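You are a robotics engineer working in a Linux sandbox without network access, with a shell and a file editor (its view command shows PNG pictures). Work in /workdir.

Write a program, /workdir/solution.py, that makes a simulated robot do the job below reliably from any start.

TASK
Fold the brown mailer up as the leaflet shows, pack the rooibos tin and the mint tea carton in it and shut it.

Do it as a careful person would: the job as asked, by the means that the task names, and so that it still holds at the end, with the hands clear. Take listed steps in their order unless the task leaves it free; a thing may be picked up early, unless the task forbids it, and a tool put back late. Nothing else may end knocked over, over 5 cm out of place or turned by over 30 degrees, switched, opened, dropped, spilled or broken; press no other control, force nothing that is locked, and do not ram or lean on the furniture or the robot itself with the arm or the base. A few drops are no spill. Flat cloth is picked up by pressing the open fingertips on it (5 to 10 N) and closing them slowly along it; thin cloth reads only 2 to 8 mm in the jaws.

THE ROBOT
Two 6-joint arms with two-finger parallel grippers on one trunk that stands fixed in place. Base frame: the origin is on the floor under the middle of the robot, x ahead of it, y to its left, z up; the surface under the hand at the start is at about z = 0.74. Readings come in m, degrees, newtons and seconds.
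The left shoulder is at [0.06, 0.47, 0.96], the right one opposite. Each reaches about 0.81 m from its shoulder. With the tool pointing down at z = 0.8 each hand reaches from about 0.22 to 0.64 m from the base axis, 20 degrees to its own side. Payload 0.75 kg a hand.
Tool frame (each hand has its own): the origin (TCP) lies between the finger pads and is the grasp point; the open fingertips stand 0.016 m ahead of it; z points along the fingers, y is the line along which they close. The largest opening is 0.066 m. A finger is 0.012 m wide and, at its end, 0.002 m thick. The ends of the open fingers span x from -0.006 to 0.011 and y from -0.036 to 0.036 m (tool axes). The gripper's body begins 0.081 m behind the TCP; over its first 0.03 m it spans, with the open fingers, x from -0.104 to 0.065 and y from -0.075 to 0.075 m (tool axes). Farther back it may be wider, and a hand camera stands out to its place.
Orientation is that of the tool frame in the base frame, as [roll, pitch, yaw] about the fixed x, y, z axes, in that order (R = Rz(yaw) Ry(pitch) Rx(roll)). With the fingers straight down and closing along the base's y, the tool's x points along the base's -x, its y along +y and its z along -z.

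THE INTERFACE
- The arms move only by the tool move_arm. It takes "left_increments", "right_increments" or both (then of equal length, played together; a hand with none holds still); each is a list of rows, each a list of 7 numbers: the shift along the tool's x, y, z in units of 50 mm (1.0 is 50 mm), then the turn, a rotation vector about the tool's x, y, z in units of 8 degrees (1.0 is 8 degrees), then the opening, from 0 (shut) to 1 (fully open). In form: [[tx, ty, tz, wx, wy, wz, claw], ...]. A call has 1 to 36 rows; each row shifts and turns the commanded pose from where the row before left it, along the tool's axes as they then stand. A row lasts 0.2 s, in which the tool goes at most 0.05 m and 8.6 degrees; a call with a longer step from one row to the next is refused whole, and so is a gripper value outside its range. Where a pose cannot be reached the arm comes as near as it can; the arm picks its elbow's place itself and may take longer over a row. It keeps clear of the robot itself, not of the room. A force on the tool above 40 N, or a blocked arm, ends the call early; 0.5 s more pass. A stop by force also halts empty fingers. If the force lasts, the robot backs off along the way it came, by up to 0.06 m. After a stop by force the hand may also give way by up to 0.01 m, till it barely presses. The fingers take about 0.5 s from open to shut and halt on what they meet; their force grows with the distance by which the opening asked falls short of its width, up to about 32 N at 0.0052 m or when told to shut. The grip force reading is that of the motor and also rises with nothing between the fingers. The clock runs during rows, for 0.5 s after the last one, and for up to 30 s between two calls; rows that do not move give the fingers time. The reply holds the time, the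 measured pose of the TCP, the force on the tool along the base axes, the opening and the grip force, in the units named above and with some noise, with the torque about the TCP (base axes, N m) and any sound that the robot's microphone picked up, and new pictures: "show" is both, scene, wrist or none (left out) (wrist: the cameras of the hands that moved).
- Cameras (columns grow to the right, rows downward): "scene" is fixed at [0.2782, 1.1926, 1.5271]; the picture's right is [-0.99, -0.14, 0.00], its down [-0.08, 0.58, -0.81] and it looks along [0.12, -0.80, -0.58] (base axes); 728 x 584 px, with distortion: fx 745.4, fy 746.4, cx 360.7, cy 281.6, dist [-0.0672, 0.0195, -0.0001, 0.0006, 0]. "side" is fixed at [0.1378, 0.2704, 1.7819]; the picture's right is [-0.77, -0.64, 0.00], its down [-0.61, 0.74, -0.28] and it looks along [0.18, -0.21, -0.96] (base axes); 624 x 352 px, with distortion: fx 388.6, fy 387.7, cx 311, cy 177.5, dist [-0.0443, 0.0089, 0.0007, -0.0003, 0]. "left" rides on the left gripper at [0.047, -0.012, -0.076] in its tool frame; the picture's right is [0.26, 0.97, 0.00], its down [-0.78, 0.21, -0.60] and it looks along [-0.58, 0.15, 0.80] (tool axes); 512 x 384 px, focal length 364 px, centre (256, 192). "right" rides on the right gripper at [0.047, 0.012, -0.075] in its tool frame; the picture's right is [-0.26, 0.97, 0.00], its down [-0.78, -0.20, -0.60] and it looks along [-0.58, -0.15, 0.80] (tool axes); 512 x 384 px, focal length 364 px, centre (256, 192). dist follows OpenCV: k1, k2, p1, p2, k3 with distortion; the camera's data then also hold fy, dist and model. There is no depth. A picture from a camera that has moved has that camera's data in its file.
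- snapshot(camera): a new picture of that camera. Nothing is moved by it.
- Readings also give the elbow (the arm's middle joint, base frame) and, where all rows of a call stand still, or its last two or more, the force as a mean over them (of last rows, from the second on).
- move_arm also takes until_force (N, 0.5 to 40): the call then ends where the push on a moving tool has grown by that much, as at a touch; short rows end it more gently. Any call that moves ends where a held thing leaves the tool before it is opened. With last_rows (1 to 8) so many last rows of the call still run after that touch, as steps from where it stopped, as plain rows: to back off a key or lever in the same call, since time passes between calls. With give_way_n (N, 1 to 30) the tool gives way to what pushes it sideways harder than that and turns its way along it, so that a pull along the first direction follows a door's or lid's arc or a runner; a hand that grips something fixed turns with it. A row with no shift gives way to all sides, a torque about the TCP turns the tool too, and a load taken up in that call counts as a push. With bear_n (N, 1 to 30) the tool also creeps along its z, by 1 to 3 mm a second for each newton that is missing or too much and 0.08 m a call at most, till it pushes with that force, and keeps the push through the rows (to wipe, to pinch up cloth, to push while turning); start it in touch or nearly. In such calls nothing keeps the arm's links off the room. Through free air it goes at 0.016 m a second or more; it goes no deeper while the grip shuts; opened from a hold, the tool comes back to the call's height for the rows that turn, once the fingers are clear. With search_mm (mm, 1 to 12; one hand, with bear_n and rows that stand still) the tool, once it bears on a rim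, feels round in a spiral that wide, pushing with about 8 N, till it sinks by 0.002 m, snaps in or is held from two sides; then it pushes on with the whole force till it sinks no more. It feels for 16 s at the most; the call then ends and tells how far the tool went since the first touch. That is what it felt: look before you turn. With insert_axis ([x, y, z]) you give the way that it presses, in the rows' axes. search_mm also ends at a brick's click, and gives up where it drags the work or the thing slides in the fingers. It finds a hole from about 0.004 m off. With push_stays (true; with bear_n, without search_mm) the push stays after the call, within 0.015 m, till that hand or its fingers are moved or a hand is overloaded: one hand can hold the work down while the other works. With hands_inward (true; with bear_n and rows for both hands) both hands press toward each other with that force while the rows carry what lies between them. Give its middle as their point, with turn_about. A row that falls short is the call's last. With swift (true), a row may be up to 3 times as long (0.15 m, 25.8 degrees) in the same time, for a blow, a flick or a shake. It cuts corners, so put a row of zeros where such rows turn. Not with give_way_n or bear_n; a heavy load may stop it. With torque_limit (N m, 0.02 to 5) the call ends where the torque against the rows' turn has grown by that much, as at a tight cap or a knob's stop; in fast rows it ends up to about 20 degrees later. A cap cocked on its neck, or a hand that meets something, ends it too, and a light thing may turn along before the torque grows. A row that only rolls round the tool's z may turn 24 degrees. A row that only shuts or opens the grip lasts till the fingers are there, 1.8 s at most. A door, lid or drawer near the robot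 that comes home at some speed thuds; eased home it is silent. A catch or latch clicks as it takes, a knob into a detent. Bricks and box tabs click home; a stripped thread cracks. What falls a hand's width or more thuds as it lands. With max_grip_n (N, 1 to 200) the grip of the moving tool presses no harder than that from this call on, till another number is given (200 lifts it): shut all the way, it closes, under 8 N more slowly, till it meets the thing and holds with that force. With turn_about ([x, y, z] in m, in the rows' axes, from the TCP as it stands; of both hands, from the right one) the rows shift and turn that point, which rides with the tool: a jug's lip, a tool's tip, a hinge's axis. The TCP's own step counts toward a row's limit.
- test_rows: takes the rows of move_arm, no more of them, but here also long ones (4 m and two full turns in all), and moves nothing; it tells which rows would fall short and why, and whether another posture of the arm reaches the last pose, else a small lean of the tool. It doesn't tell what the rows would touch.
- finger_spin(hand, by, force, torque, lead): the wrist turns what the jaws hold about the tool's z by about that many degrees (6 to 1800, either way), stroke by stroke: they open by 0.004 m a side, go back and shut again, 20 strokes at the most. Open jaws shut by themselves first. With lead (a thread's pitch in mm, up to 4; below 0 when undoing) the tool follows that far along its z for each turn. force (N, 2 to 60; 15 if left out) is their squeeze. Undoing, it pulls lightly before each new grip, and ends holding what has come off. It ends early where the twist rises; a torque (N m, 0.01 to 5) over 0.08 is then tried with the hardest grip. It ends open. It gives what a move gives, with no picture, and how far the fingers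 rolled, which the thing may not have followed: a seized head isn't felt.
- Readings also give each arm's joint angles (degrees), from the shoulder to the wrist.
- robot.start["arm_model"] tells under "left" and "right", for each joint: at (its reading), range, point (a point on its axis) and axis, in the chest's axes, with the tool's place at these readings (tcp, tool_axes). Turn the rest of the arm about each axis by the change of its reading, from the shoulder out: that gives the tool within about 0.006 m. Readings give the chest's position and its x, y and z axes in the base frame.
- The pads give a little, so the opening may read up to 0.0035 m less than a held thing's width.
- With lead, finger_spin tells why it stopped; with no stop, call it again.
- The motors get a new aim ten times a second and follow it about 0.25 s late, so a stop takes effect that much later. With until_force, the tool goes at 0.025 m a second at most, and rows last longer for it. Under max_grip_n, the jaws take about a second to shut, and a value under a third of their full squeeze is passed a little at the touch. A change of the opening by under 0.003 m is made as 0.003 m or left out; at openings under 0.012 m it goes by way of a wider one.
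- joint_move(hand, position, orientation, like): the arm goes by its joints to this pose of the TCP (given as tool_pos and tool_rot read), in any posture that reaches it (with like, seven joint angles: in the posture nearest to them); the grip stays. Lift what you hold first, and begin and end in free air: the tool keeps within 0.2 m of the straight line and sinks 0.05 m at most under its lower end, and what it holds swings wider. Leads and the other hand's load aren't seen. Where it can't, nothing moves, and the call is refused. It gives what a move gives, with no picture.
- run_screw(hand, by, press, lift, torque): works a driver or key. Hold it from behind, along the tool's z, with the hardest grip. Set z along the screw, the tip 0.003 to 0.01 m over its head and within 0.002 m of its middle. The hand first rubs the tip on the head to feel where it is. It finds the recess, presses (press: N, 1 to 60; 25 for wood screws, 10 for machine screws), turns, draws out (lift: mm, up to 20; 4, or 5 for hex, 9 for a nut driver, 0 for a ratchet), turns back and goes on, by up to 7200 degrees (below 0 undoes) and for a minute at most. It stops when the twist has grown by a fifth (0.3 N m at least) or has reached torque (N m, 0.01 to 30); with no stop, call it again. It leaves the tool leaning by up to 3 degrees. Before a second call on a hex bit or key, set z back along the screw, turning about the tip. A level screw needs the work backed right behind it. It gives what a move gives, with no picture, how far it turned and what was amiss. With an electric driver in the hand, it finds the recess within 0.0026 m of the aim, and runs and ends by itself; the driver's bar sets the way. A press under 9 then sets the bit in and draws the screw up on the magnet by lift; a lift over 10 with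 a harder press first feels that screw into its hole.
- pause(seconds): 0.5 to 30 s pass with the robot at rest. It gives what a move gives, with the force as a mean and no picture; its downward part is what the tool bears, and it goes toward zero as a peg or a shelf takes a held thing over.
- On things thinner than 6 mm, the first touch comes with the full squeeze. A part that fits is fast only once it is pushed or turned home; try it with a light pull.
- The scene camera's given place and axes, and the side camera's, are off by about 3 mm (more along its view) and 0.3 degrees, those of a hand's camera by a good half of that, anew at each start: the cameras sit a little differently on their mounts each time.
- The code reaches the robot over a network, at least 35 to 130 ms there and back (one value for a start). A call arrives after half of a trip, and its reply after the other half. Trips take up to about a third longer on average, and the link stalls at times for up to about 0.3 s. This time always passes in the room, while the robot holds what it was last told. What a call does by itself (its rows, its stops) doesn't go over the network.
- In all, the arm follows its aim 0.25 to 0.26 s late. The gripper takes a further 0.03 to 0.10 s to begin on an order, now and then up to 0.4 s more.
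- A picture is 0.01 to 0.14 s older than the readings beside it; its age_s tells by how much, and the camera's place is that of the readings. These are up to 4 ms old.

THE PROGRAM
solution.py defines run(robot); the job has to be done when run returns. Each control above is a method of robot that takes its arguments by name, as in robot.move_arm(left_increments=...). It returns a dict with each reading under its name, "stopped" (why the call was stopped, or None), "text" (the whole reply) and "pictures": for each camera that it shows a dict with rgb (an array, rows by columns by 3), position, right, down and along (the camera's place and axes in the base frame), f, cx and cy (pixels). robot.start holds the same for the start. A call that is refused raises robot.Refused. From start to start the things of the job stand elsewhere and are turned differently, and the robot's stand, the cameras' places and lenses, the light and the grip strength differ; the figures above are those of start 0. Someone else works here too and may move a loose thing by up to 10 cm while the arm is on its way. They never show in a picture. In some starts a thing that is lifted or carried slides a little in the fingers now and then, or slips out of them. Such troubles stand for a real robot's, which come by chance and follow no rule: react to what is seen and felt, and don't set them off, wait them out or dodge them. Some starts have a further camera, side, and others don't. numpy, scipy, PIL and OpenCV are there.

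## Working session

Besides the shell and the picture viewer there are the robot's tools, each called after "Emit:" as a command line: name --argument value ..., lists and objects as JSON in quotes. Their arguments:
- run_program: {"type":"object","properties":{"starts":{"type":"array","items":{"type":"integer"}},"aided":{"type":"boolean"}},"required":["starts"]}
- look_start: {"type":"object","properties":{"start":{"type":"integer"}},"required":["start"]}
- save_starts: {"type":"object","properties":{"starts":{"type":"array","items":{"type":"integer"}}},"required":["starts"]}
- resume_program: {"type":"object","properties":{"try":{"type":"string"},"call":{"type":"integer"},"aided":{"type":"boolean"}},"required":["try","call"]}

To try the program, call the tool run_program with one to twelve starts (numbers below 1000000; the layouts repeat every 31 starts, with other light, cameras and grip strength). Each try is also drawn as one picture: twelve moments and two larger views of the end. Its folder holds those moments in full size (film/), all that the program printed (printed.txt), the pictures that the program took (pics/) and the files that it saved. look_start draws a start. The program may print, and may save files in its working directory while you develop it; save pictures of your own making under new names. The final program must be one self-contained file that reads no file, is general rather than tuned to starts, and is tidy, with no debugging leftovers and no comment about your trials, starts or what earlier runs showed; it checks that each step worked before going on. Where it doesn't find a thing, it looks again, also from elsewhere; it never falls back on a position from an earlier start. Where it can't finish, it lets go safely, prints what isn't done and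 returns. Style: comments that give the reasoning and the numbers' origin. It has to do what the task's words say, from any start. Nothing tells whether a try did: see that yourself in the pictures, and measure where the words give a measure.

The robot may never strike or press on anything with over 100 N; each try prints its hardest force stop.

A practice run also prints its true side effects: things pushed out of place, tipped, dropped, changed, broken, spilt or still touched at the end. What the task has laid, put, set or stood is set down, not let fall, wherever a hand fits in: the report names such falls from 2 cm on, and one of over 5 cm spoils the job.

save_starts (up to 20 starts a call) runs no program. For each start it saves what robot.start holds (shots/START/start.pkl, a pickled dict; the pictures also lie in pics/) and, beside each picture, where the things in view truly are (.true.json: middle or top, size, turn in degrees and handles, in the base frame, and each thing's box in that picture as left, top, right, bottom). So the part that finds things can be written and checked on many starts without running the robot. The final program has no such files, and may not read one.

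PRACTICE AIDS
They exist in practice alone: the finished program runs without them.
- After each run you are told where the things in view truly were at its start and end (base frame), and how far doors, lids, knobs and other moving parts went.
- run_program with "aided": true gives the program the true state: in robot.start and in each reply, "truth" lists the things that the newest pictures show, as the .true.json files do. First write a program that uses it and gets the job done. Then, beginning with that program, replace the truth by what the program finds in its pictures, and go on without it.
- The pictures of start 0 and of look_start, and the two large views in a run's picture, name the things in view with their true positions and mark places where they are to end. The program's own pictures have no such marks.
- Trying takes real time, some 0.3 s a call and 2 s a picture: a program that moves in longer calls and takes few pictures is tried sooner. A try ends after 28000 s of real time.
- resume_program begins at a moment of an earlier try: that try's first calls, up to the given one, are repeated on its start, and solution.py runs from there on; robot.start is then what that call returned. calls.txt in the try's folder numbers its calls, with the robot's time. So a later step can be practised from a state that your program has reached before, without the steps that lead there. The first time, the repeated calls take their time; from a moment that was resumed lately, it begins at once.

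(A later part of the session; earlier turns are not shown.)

```bash
cd /workdir; ls; ls src dev tools keep; wc -l src/* dev/*.py
```

```text
dev
keep
pics
runs
shots
solution.py
src
start0
tmp
tools
dev:
base.py
card.py
ctl.py
devrun.py
e1.py
e10.py
e11.py
e12.py
e13.py
e14.py
e15.py
e16.py
e17.py
e18.py
e19.py
e2.py
e20.py
e21.py
e22.py
e23.py
e24.py
e25.py
e26.py
e27.py
e28.py
e29.py
e3.py
e30.py
e31.py
e32.py
e33.py
e4.py
e5.py
e6.py
e7.py
e8.py
e9.py
kin.py
mv.py
shut.py
sight.py
steps.py

keep:
ctl_072.py
shut_072.py
sight_072.py
steps_072.py

src:
1_geometry.py
2_arm.py
3_card.py
4_sight.py

tools:
clr.py
dry.py
env.py
env2.py
geo.py
last.sh
mk.py
mont.py
o.sh
pics.py
plot.py
   133 src/1_geometry.py
   232 src/2_arm.py
   132 src/3_card.py
   389 src/4_sight.py
    37 dev/base.py
    22 dev/card.py
   130 dev/ctl.py
    15 dev/devrun.py
    18 dev/e1.py
    23 dev/e10.py
    12 dev/e11.py
    15 dev/e12.py
    16 dev/e13.py
    17 dev/e14.py
    13 dev/e15.py
    18 dev/e16.py
     7 dev/e17.py
    17 dev/e18.py
    21 dev/e19.py
    14 dev/e2.py
     8 dev/e20.py
     5 dev/e21.py
     9 dev/e22.py
    14 dev/e23.py
     9 dev/e24.py
     6 dev/e25.py
    10 dev/e26.py
    11 dev/e27.py
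    10 dev/e28.py
     2 dev/e29.py
    20 dev/e3.py
     8 dev/e30.py
     3 dev/e31.py
     5 dev/e32.py
    24 dev/e33.py
    26 dev/e4.py
    21 dev/e5.py
    31 dev/e6.py
    15 dev/e7.py
    12 dev/e8.py
    25 dev/e9.py
    47 dev/kin.py
    17 dev/mv.py
    80 dev/shut.py
   224 dev/sight.py
   200 dev/steps.py
  2123 total
```

```bash
cd /workdir; cat src/1_geometry.py src/2_arm.py
```

```text
"""Folds a die-cut mailer, packs the rooibos tin and the mint tea carton in it, and shuts it.

The mailer is modelled as rigid panels on hinges. One filter fits its pose and hinge angles, and the
errors of the arms' readings, to the pictures. Every fold is a path given in the mailer's own frame;
it is followed by a look, and is repeated if the look shows that it has not held.

Lengths are in metres and angles in degrees, unless a name or a comment says otherwise.
"""
import cv2
import numpy as np
from scipy.ndimage import map_coordinates
from scipy.optimize import minimize
from scipy.spatial.transform import Rotation

SIDES = ('left', 'right')
X, Y, Z = np.eye(3)
NO_FORCE = np.zeros(3)
TABLE = 0.74


class Trouble(Exception):
    """A step has gone wrong; it may be tried again."""


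class Unfinished(Exception):
    """A step has failed too often."""


# ---------------------------------------------------------------------------------------------------
# Poses (4 x 4 matrices)
# ---------------------------------------------------------------------------------------------------

def pose(p, R=np.eye(3)):
    T = np.eye(4)
    T[:3, :3], T[:3, 3] = R, p
    return T


def inv(T):
    return pose(-T[:3, :3].T @ T[:3, 3], T[:3, :3].T)


def apply(T, points):
    return np.asarray(points, float) @ T[:3, :3].T + T[:3, 3]


def unit(v):
    return np.asarray(v, float) / np.linalg.norm(v)


def cs(angle):
    return np.cos(np.radians(angle)), np.sin(np.radians(angle))


def rodrigues(vector):
    return cv2.Rodrigues(np.asarray(vector, float))[0]


def turn(axis, angle):
    return rodrigues(unit(axis) * np.radians(angle))


def rotvec(R):
    return Rotation.from_matrix(R).as_rotvec()


def frame(z, x=None, y=None):
    """The rotation with this z axis whose x (or y) axis is nearest to the one given."""
    z = unit(z)
    x = unit(np.cross(y, z)) if x is None else unit(x - z * np.dot(x, z))
    return np.array([x, np.cross(z, x), z]).T


def tilt(azimuth, lean, yaw):
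    """A hand with its fingers down, turned by yaw, then leant so that they point toward the azimuth.

    At yaw 0 the jaws close along y and the camera is on the -x side; at yaw 180 it is on the +x side.
    """
    c, s = cs(azimuth)
    return turn([s, -c, 0], lean) @ turn(Z, yaw) @ np.diag([-1.0, 1.0, -1.0])


def at(p, R, tool_point):
    """The tool's pose with the orientation R that puts a point of the tool at p."""
    return pose(np.asarray(p, float) - R @ tool_point, R)


def on_table(x, y, yaw=0.0):
    return pose([x, y, TABLE], turn(Z, yaw))


def shifted(T, x=0.0, y=0.0, z=0.0):
    return pose(T[:3, 3] + [x, y, z], T[:3, :3])


def backed(T, distance):
    """The pose drawn back along the fingers."""
    return T @ pose([0, 0, -distance])


def nudged(T, twist):
    """The pose moved in its own frame by three shifts and a rotation vector."""
    return T @ pose(twist[:3], rodrigues(twist[3:]))


def between(A, B, t):
    return pose(A[:3, 3] * (1 - t) + B[:3, 3] * t, A[:3, :3] @ rodrigues(rotvec(A[:3, :3].T @ B[:3, :3]) * t))


def gap(A, B):
    """Distance and angle between two poses."""
    return np.linalg.norm(A[:3, 3] - B[:3, 3]), np.degrees(np.linalg.norm(rotvec(A[:3, :3].T @ B[:3, :3])))


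def sign(side):
    return 1 if side == 'left' else -1


def sided(side, T):
    """A pose of the left hand, mirrored if it is meant for the right one."""
    M = np.diag([1.0, sign(side), 1.0, 1.0])
    return M @ T @ M


def blend(table, t):
    """Row t of a table, for any t between its first and last row."""
    return [np.interp(t, np.arange(len(table)), column) for column in np.transpose(table)]


def quarters(first, last):
    """Quarter steps through a table, from just after the row first to the row last."""
    return np.arange(first, last, 0.25) + 0.25


# ---------------------------------------------------------------------------------------------------
# The arms and hands
# ---------------------------------------------------------------------------------------------------

OPEN = 0.066
# The fingers' ends are 16.4 mm ahead of the TCP and span x = -1.7 ... 7.8 mm (measured in the hand
# cameras' pictures). TIP is the middle between them.
TIP = np.array([0.003, 0, 0.0164])
TIP_HALF_WIDTH = 0.0048
# Boxes round the left hand's rail, wrist, bracket and camera, and round one shut finger (mm, tool axes).
BODY_BOXES = np.array([[(-35, -77, -112), (27, 77, -70)], [(-35, -25, -215), (25, 25, -112)],
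                       [(-112, -22, -150), (-35, 22, -93)], [(27, -30, -97), (63, 8, -72)]]) / 1e3
FINGER_BOXES = np.array([[(-26, 5, -70), (24, 32, -40)], [(-18, 3, -40), (17, 22, -10)],
                         [(-10, 0, -10), (13, 12, 16)]]) / 1e3
BOX_EDGES = np.array([p for p in np.ndindex(4, 4, 4) if sum(v in (0, 3) for v in p) >= 2]) / 3
BODY_POINTS = len(BODY_BOXES) * len(BOX_EDGES)
# The plate that carries the arms ends at this x, between these heights.
PLATE_X, PLATE_Z = 0.178, (0.783, 0.833)
# Torque that bends each joint by a radian, from the lag of the readings under known pushes.
STIFFNESS = np.degrees([2.8, 4.6, 4.0, 1.4, 0.9, 0.3])


def pad(finger, opening=OPEN):
    """The end of the inner face of the finger on the tool's +y (1) or -y (-1) side."""
    return TIP + finger * opening / 2 * Y


def hand_boxes(side, opening):
    finger = FINGER_BOXES + opening / 2 * Y
    return np.sort(np.concatenate([BODY_BOXES * [1, sign(side), 1], finger, finger * [1, -1, 1]]), 1)


def hand_points(side, opening):
    """Points on the edges of the hand's boxes; the first BODY_POINTS are not on the fingers."""
    boxes = hand_boxes(side, opening)
    return (boxes[:, None, 0] + BOX_EDGES * (boxes[:, 1] - boxes[:, 0])[:, None]).reshape(-1, 3)


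def distance_to_hand(points, side, T, opening):
    p, boxes = apply(inv(T), points)[:, None], hand_boxes(side, opening)
    return np.maximum(boxes[:, 0] - p, p - boxes[:, 1]).max(2).min()


def distance_to_plate(points):
    return np.max([points[:, 0] - PLATE_X, points[:, 2] - PLATE_Z[1], PLATE_Z[0] - points[:, 2]], 0).min()


class Chain:
    """An arm's kinematics. Joint angles are in radians."""
    JOINTS = [0, 1, 3, 4, 5, 6]  # the third of the seven listed joints never turns

    def __init__(self, model, chest):
        pick = lambda key: np.array(model[key], float)[self.JOINTS]
        self.home, self.limits, self.points = np.radians(pick('at')), np.radians(pick('range')), pick('point') + chest
        self.axes = np.array([unit(a) for a in pick('axis')])
        self.cross = np.array([np.cross(np.eye(3), a) for a in self.axes])
        U, _, V = np.linalg.svd(np.transpose(model['tool_axes']))
        self.tool = pose(np.add(model['tcp'], chest), U @ V)

    def place(self, q):
        """The tool's pose, and a point on each joint's axis and that axis."""
        d = (q - self.home)[:, None, None]
        turns = np.eye(3) + np.sin(d) * self.cross + (1 - np.cos(d)) * (self.cross @ self.cross)
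        R, p, points, axes = np.eye(3), np.zeros(3), np.empty((6, 3)), np.empty((6, 3))
        for i in range(6):
            points[i], axes[i] = R @ self.points[i] + p, R @ self.axes[i]
            R = R @ turns[i]
            p = points[i] - R @ self.points[i]
        return pose(p, R) @ self.tool, points, axes

    def fk(self, q):
        return self.place(q)[0]

    def jacobian(self, q):
        T, points, axes = self.place(q)
        return T, np.vstack([np.cross(axes, T[:3, 3] - points).T, axes.T])

    def ik(self, T, q):
        q = np.array(q, float)
        for _ in range(40):
            now, J = self.jacobian(q)
            error = np.r_[T[:3, 3] - now[:3, 3], rotvec(T[:3, :3] @ now[:3, :3].T)]
            if abs(error).max() < 1e-6:
                break
            step = J.T @ np.linalg.solve(J @ J.T + 1e-6 * np.eye(6), error)
            q += step * min(1, 0.4 / abs(step).max())
        return q

    def posture(self, T):
        """Joint angles for a pose, with the elbow up and the wrist bent down."""
        wrist = T[:3, 3] - 0.2 * T[:3, 2] - self.points[0]
        guesses = [np.array([-np.arctan2(wrist[1], wrist[0]), 0.5, 1.4, 0, 1.2, roll])
                   for roll in np.radians(np.arange(-180, 180, 60))]
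        q = self.ik(T, min(guesses, key=lambda g: gap(self.fk(g), T)[1]))
        if q[4] < 0:
            q[3:] = q[3] + np.pi, -q[4], q[5] + np.pi
        return (q + np.pi) % (2 * np.pi) - np.pi

    def room(self, q):
        """Degrees left to the nearest joint limit."""
        return np.degrees(np.minimum(q - self.limits[:, 0], self.limits[:, 1] - q).min())

    def lead(self, q, way):
        """How far each joint's aim must lead it when it turns up (way 1) or down (-1) against its friction.

        The figures are the lags read in slow free moves. The shoulder's grow with its load, which is
        taken as 0.85 kg at the elbow and 1.25 kg at the wrist.
        """
        points = self.place(q)[1]
        load = np.hypot(*(points[[2, 4]] - points[1])[:, :2].T) @ [0.85, 1.25] * 9.81 - 6.9
        up = np.array([0.17, 0.75 - 0.15 * load, 0.45, 0.15, 0.1, 0.15])
        down = np.array([-0.17, -1.58 - 0.25 * load, -0.48, -0.22, -0.38, -0.12])
        return np.radians((up + down) / 2 + way * (up - down) / 2)


def read_pose(reply, side):
    R = Rotation.from_euler('xyz', reply[side + '_tool_rot'], degrees=True).as_matrix()
    return pose(reply[side + '_tool_pos'], R)


class Arm:
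    """Plans an arm's moves between true poses in the base frame.

    A plan is a list of steps of 0.2 s: (joint readings to reach, opening, force for the fingertips to
    exert). The readings differ from the true joint angles by offsets that the World estimates.
    """

    def __init__(self, side, world, reply):
        self.side, self.world, self.chain = side, world, world.chain[side]
        self.read(reply)
        self.opening = self.width
        self.restart(reply)

    def read(self, reply):
        rough = np.radians(reply[self.side + '_joint angles'])[Chain.JOINTS]
        self.reading = self.chain.ik(read_pose(reply, self.side), rough)  # the pose is read more finely
        self.width = reply[self.side + '_gripper_width']
        self.moment = np.array(reply[self.side + '_moment'])

    def restart(self, reply):
        """Take the measured pose for the commanded one, as the robot does when it stops a move."""
        self.commanded = read_pose(reply, self.side)
        self.q, self.push, self.way = self.reading.copy(), NO_FORCE, np.zeros(6)

    @property
    def offsets(self):
        return self.world.x[World.OFFSETS[self.side]]

    def true_pose(self, q):
        return self.chain.fk(q + self.offsets)

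    @property
    def now(self):
        return self.true_pose(self.reading)

    @property
    def aim(self):
        return self.true_pose(self.q)

    def end(self, plan):
        return plan[-1] if plan else (self.q, self.opening, self.push)

    def reaching(self, T, true_q):
        q = true_q - self.offsets
        if gap(self.true_pose(q), T)[0] > 2e-4 or self.chain.room(q) < 2:
            raise Trouble(f'the {self.side} hand cannot reach {T[:3, 3].round(3)}')
        return q

    def line(self, targets, opening=None, push=None, step=0.025, spin=6, after=None):
        """Straight lines through the targets, by at most step and spin (and 5 N) at a time.

        push is one force, or one for each target.
        """
        plan = list(after or [])
        q, old_opening, F = self.end(plan)
        targets = targets if isinstance(targets, list) else [targets]
        A = self.true_pose(q)
        for B, G in zip(targets, np.broadcast_to(F if push is None else push, (len(targets), 3))):
            distance, angle = gap(A, B)
            n = max(1, int(np.ceil(max(distance / step, angle / spin, np.linalg.norm(G - F) / 5) - 1e-6)))
            for t in np.arange(1, n + 1) / n:
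                T = between(A, B, t)
                q = self.reaching(T, self.chain.ik(T, q + self.offsets))
                plan.append((q, old_opening if opening is None else opening, F + (G - F) * t))
            A, F = B, G
        return plan

    def swing(self, T, opening=None, after=None):
        """Even turns of the joints to a pose, slower at the end so that the arm does not overrun."""
        plan = list(after or [])
        start, old_opening, _ = self.end(plan)
        change = self.reaching(T, self.chain.posture(T)) - start
        path = [self.chain.fk(start + change * t) for t in np.linspace(0, 1, 9)]
        n = int(np.ceil(8 * max(max(d / 0.04, a / 7) for d, a in map(gap, path, path[1:]))))
        done = np.cumsum([0.5] + [1] * max(n - 1, 0) + [0.5, 0.2])
        return plan + [(start + change * t, old_opening if opening is None else opening, NO_FORCE)
                       for t in done / done[-1]]

    def stay(self, n=1, opening=None, after=None):
        plan = list(after or [])
        q, old_opening, F = self.end(plan)
        return plan + [(q, old_opening if opening is None else opening, F)] * n

    def commands(self, plan):
        """For each step, the poses to command (within a row's limits) and the opening.

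        The joints are springs with friction, so the command leads the wanted pose by the friction's lag
        and by the deflection that gives the wanted force. That sets forces far better than they are read.
        """
        out, A = [], self.commanded
        settled = (self.q if self.push.any() else self.reading).copy()
        least = np.radians(0.08)
        for q, opening, F in plan:
            T, J = self.chain.jacobian(q)
            bend, more = (J.T @ np.r_[f, np.cross(T[:3, :3] @ TIP, f)] / STIFFNESS for f in (F, F - self.push))
            moves = abs(q - settled) > least
            self.way = np.where(moves, np.sign(q - settled), np.where(abs(more) > least, np.sign(more), self.way))
            settled[moves] = q[moves]
            B = self.chain.fk(q + self.chain.lead(q, self.way) + bend)
            distance, angle = gap(A, B)
            n = int(np.ceil(max(distance / 0.049, angle / 7.9, 1e-9)))
            out.append([(between(A, B, (k + 1) / n), opening) for k in range(n)])
            A, self.q, self.opening, self.push = B, q, opening, F
        return out

    def row(self, T, opening):
        """The row of move_arm that takes the commanded pose to T."""
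        D, self.commanded = inv(self.commanded) @ T, T
        claw = float(np.clip(opening / OPEN, 0, 1))
        return [*(D[:3, 3] / 0.05).tolist(), *(np.degrees(rotvec(D[:3, :3])) / 8).tolist(), claw]
```

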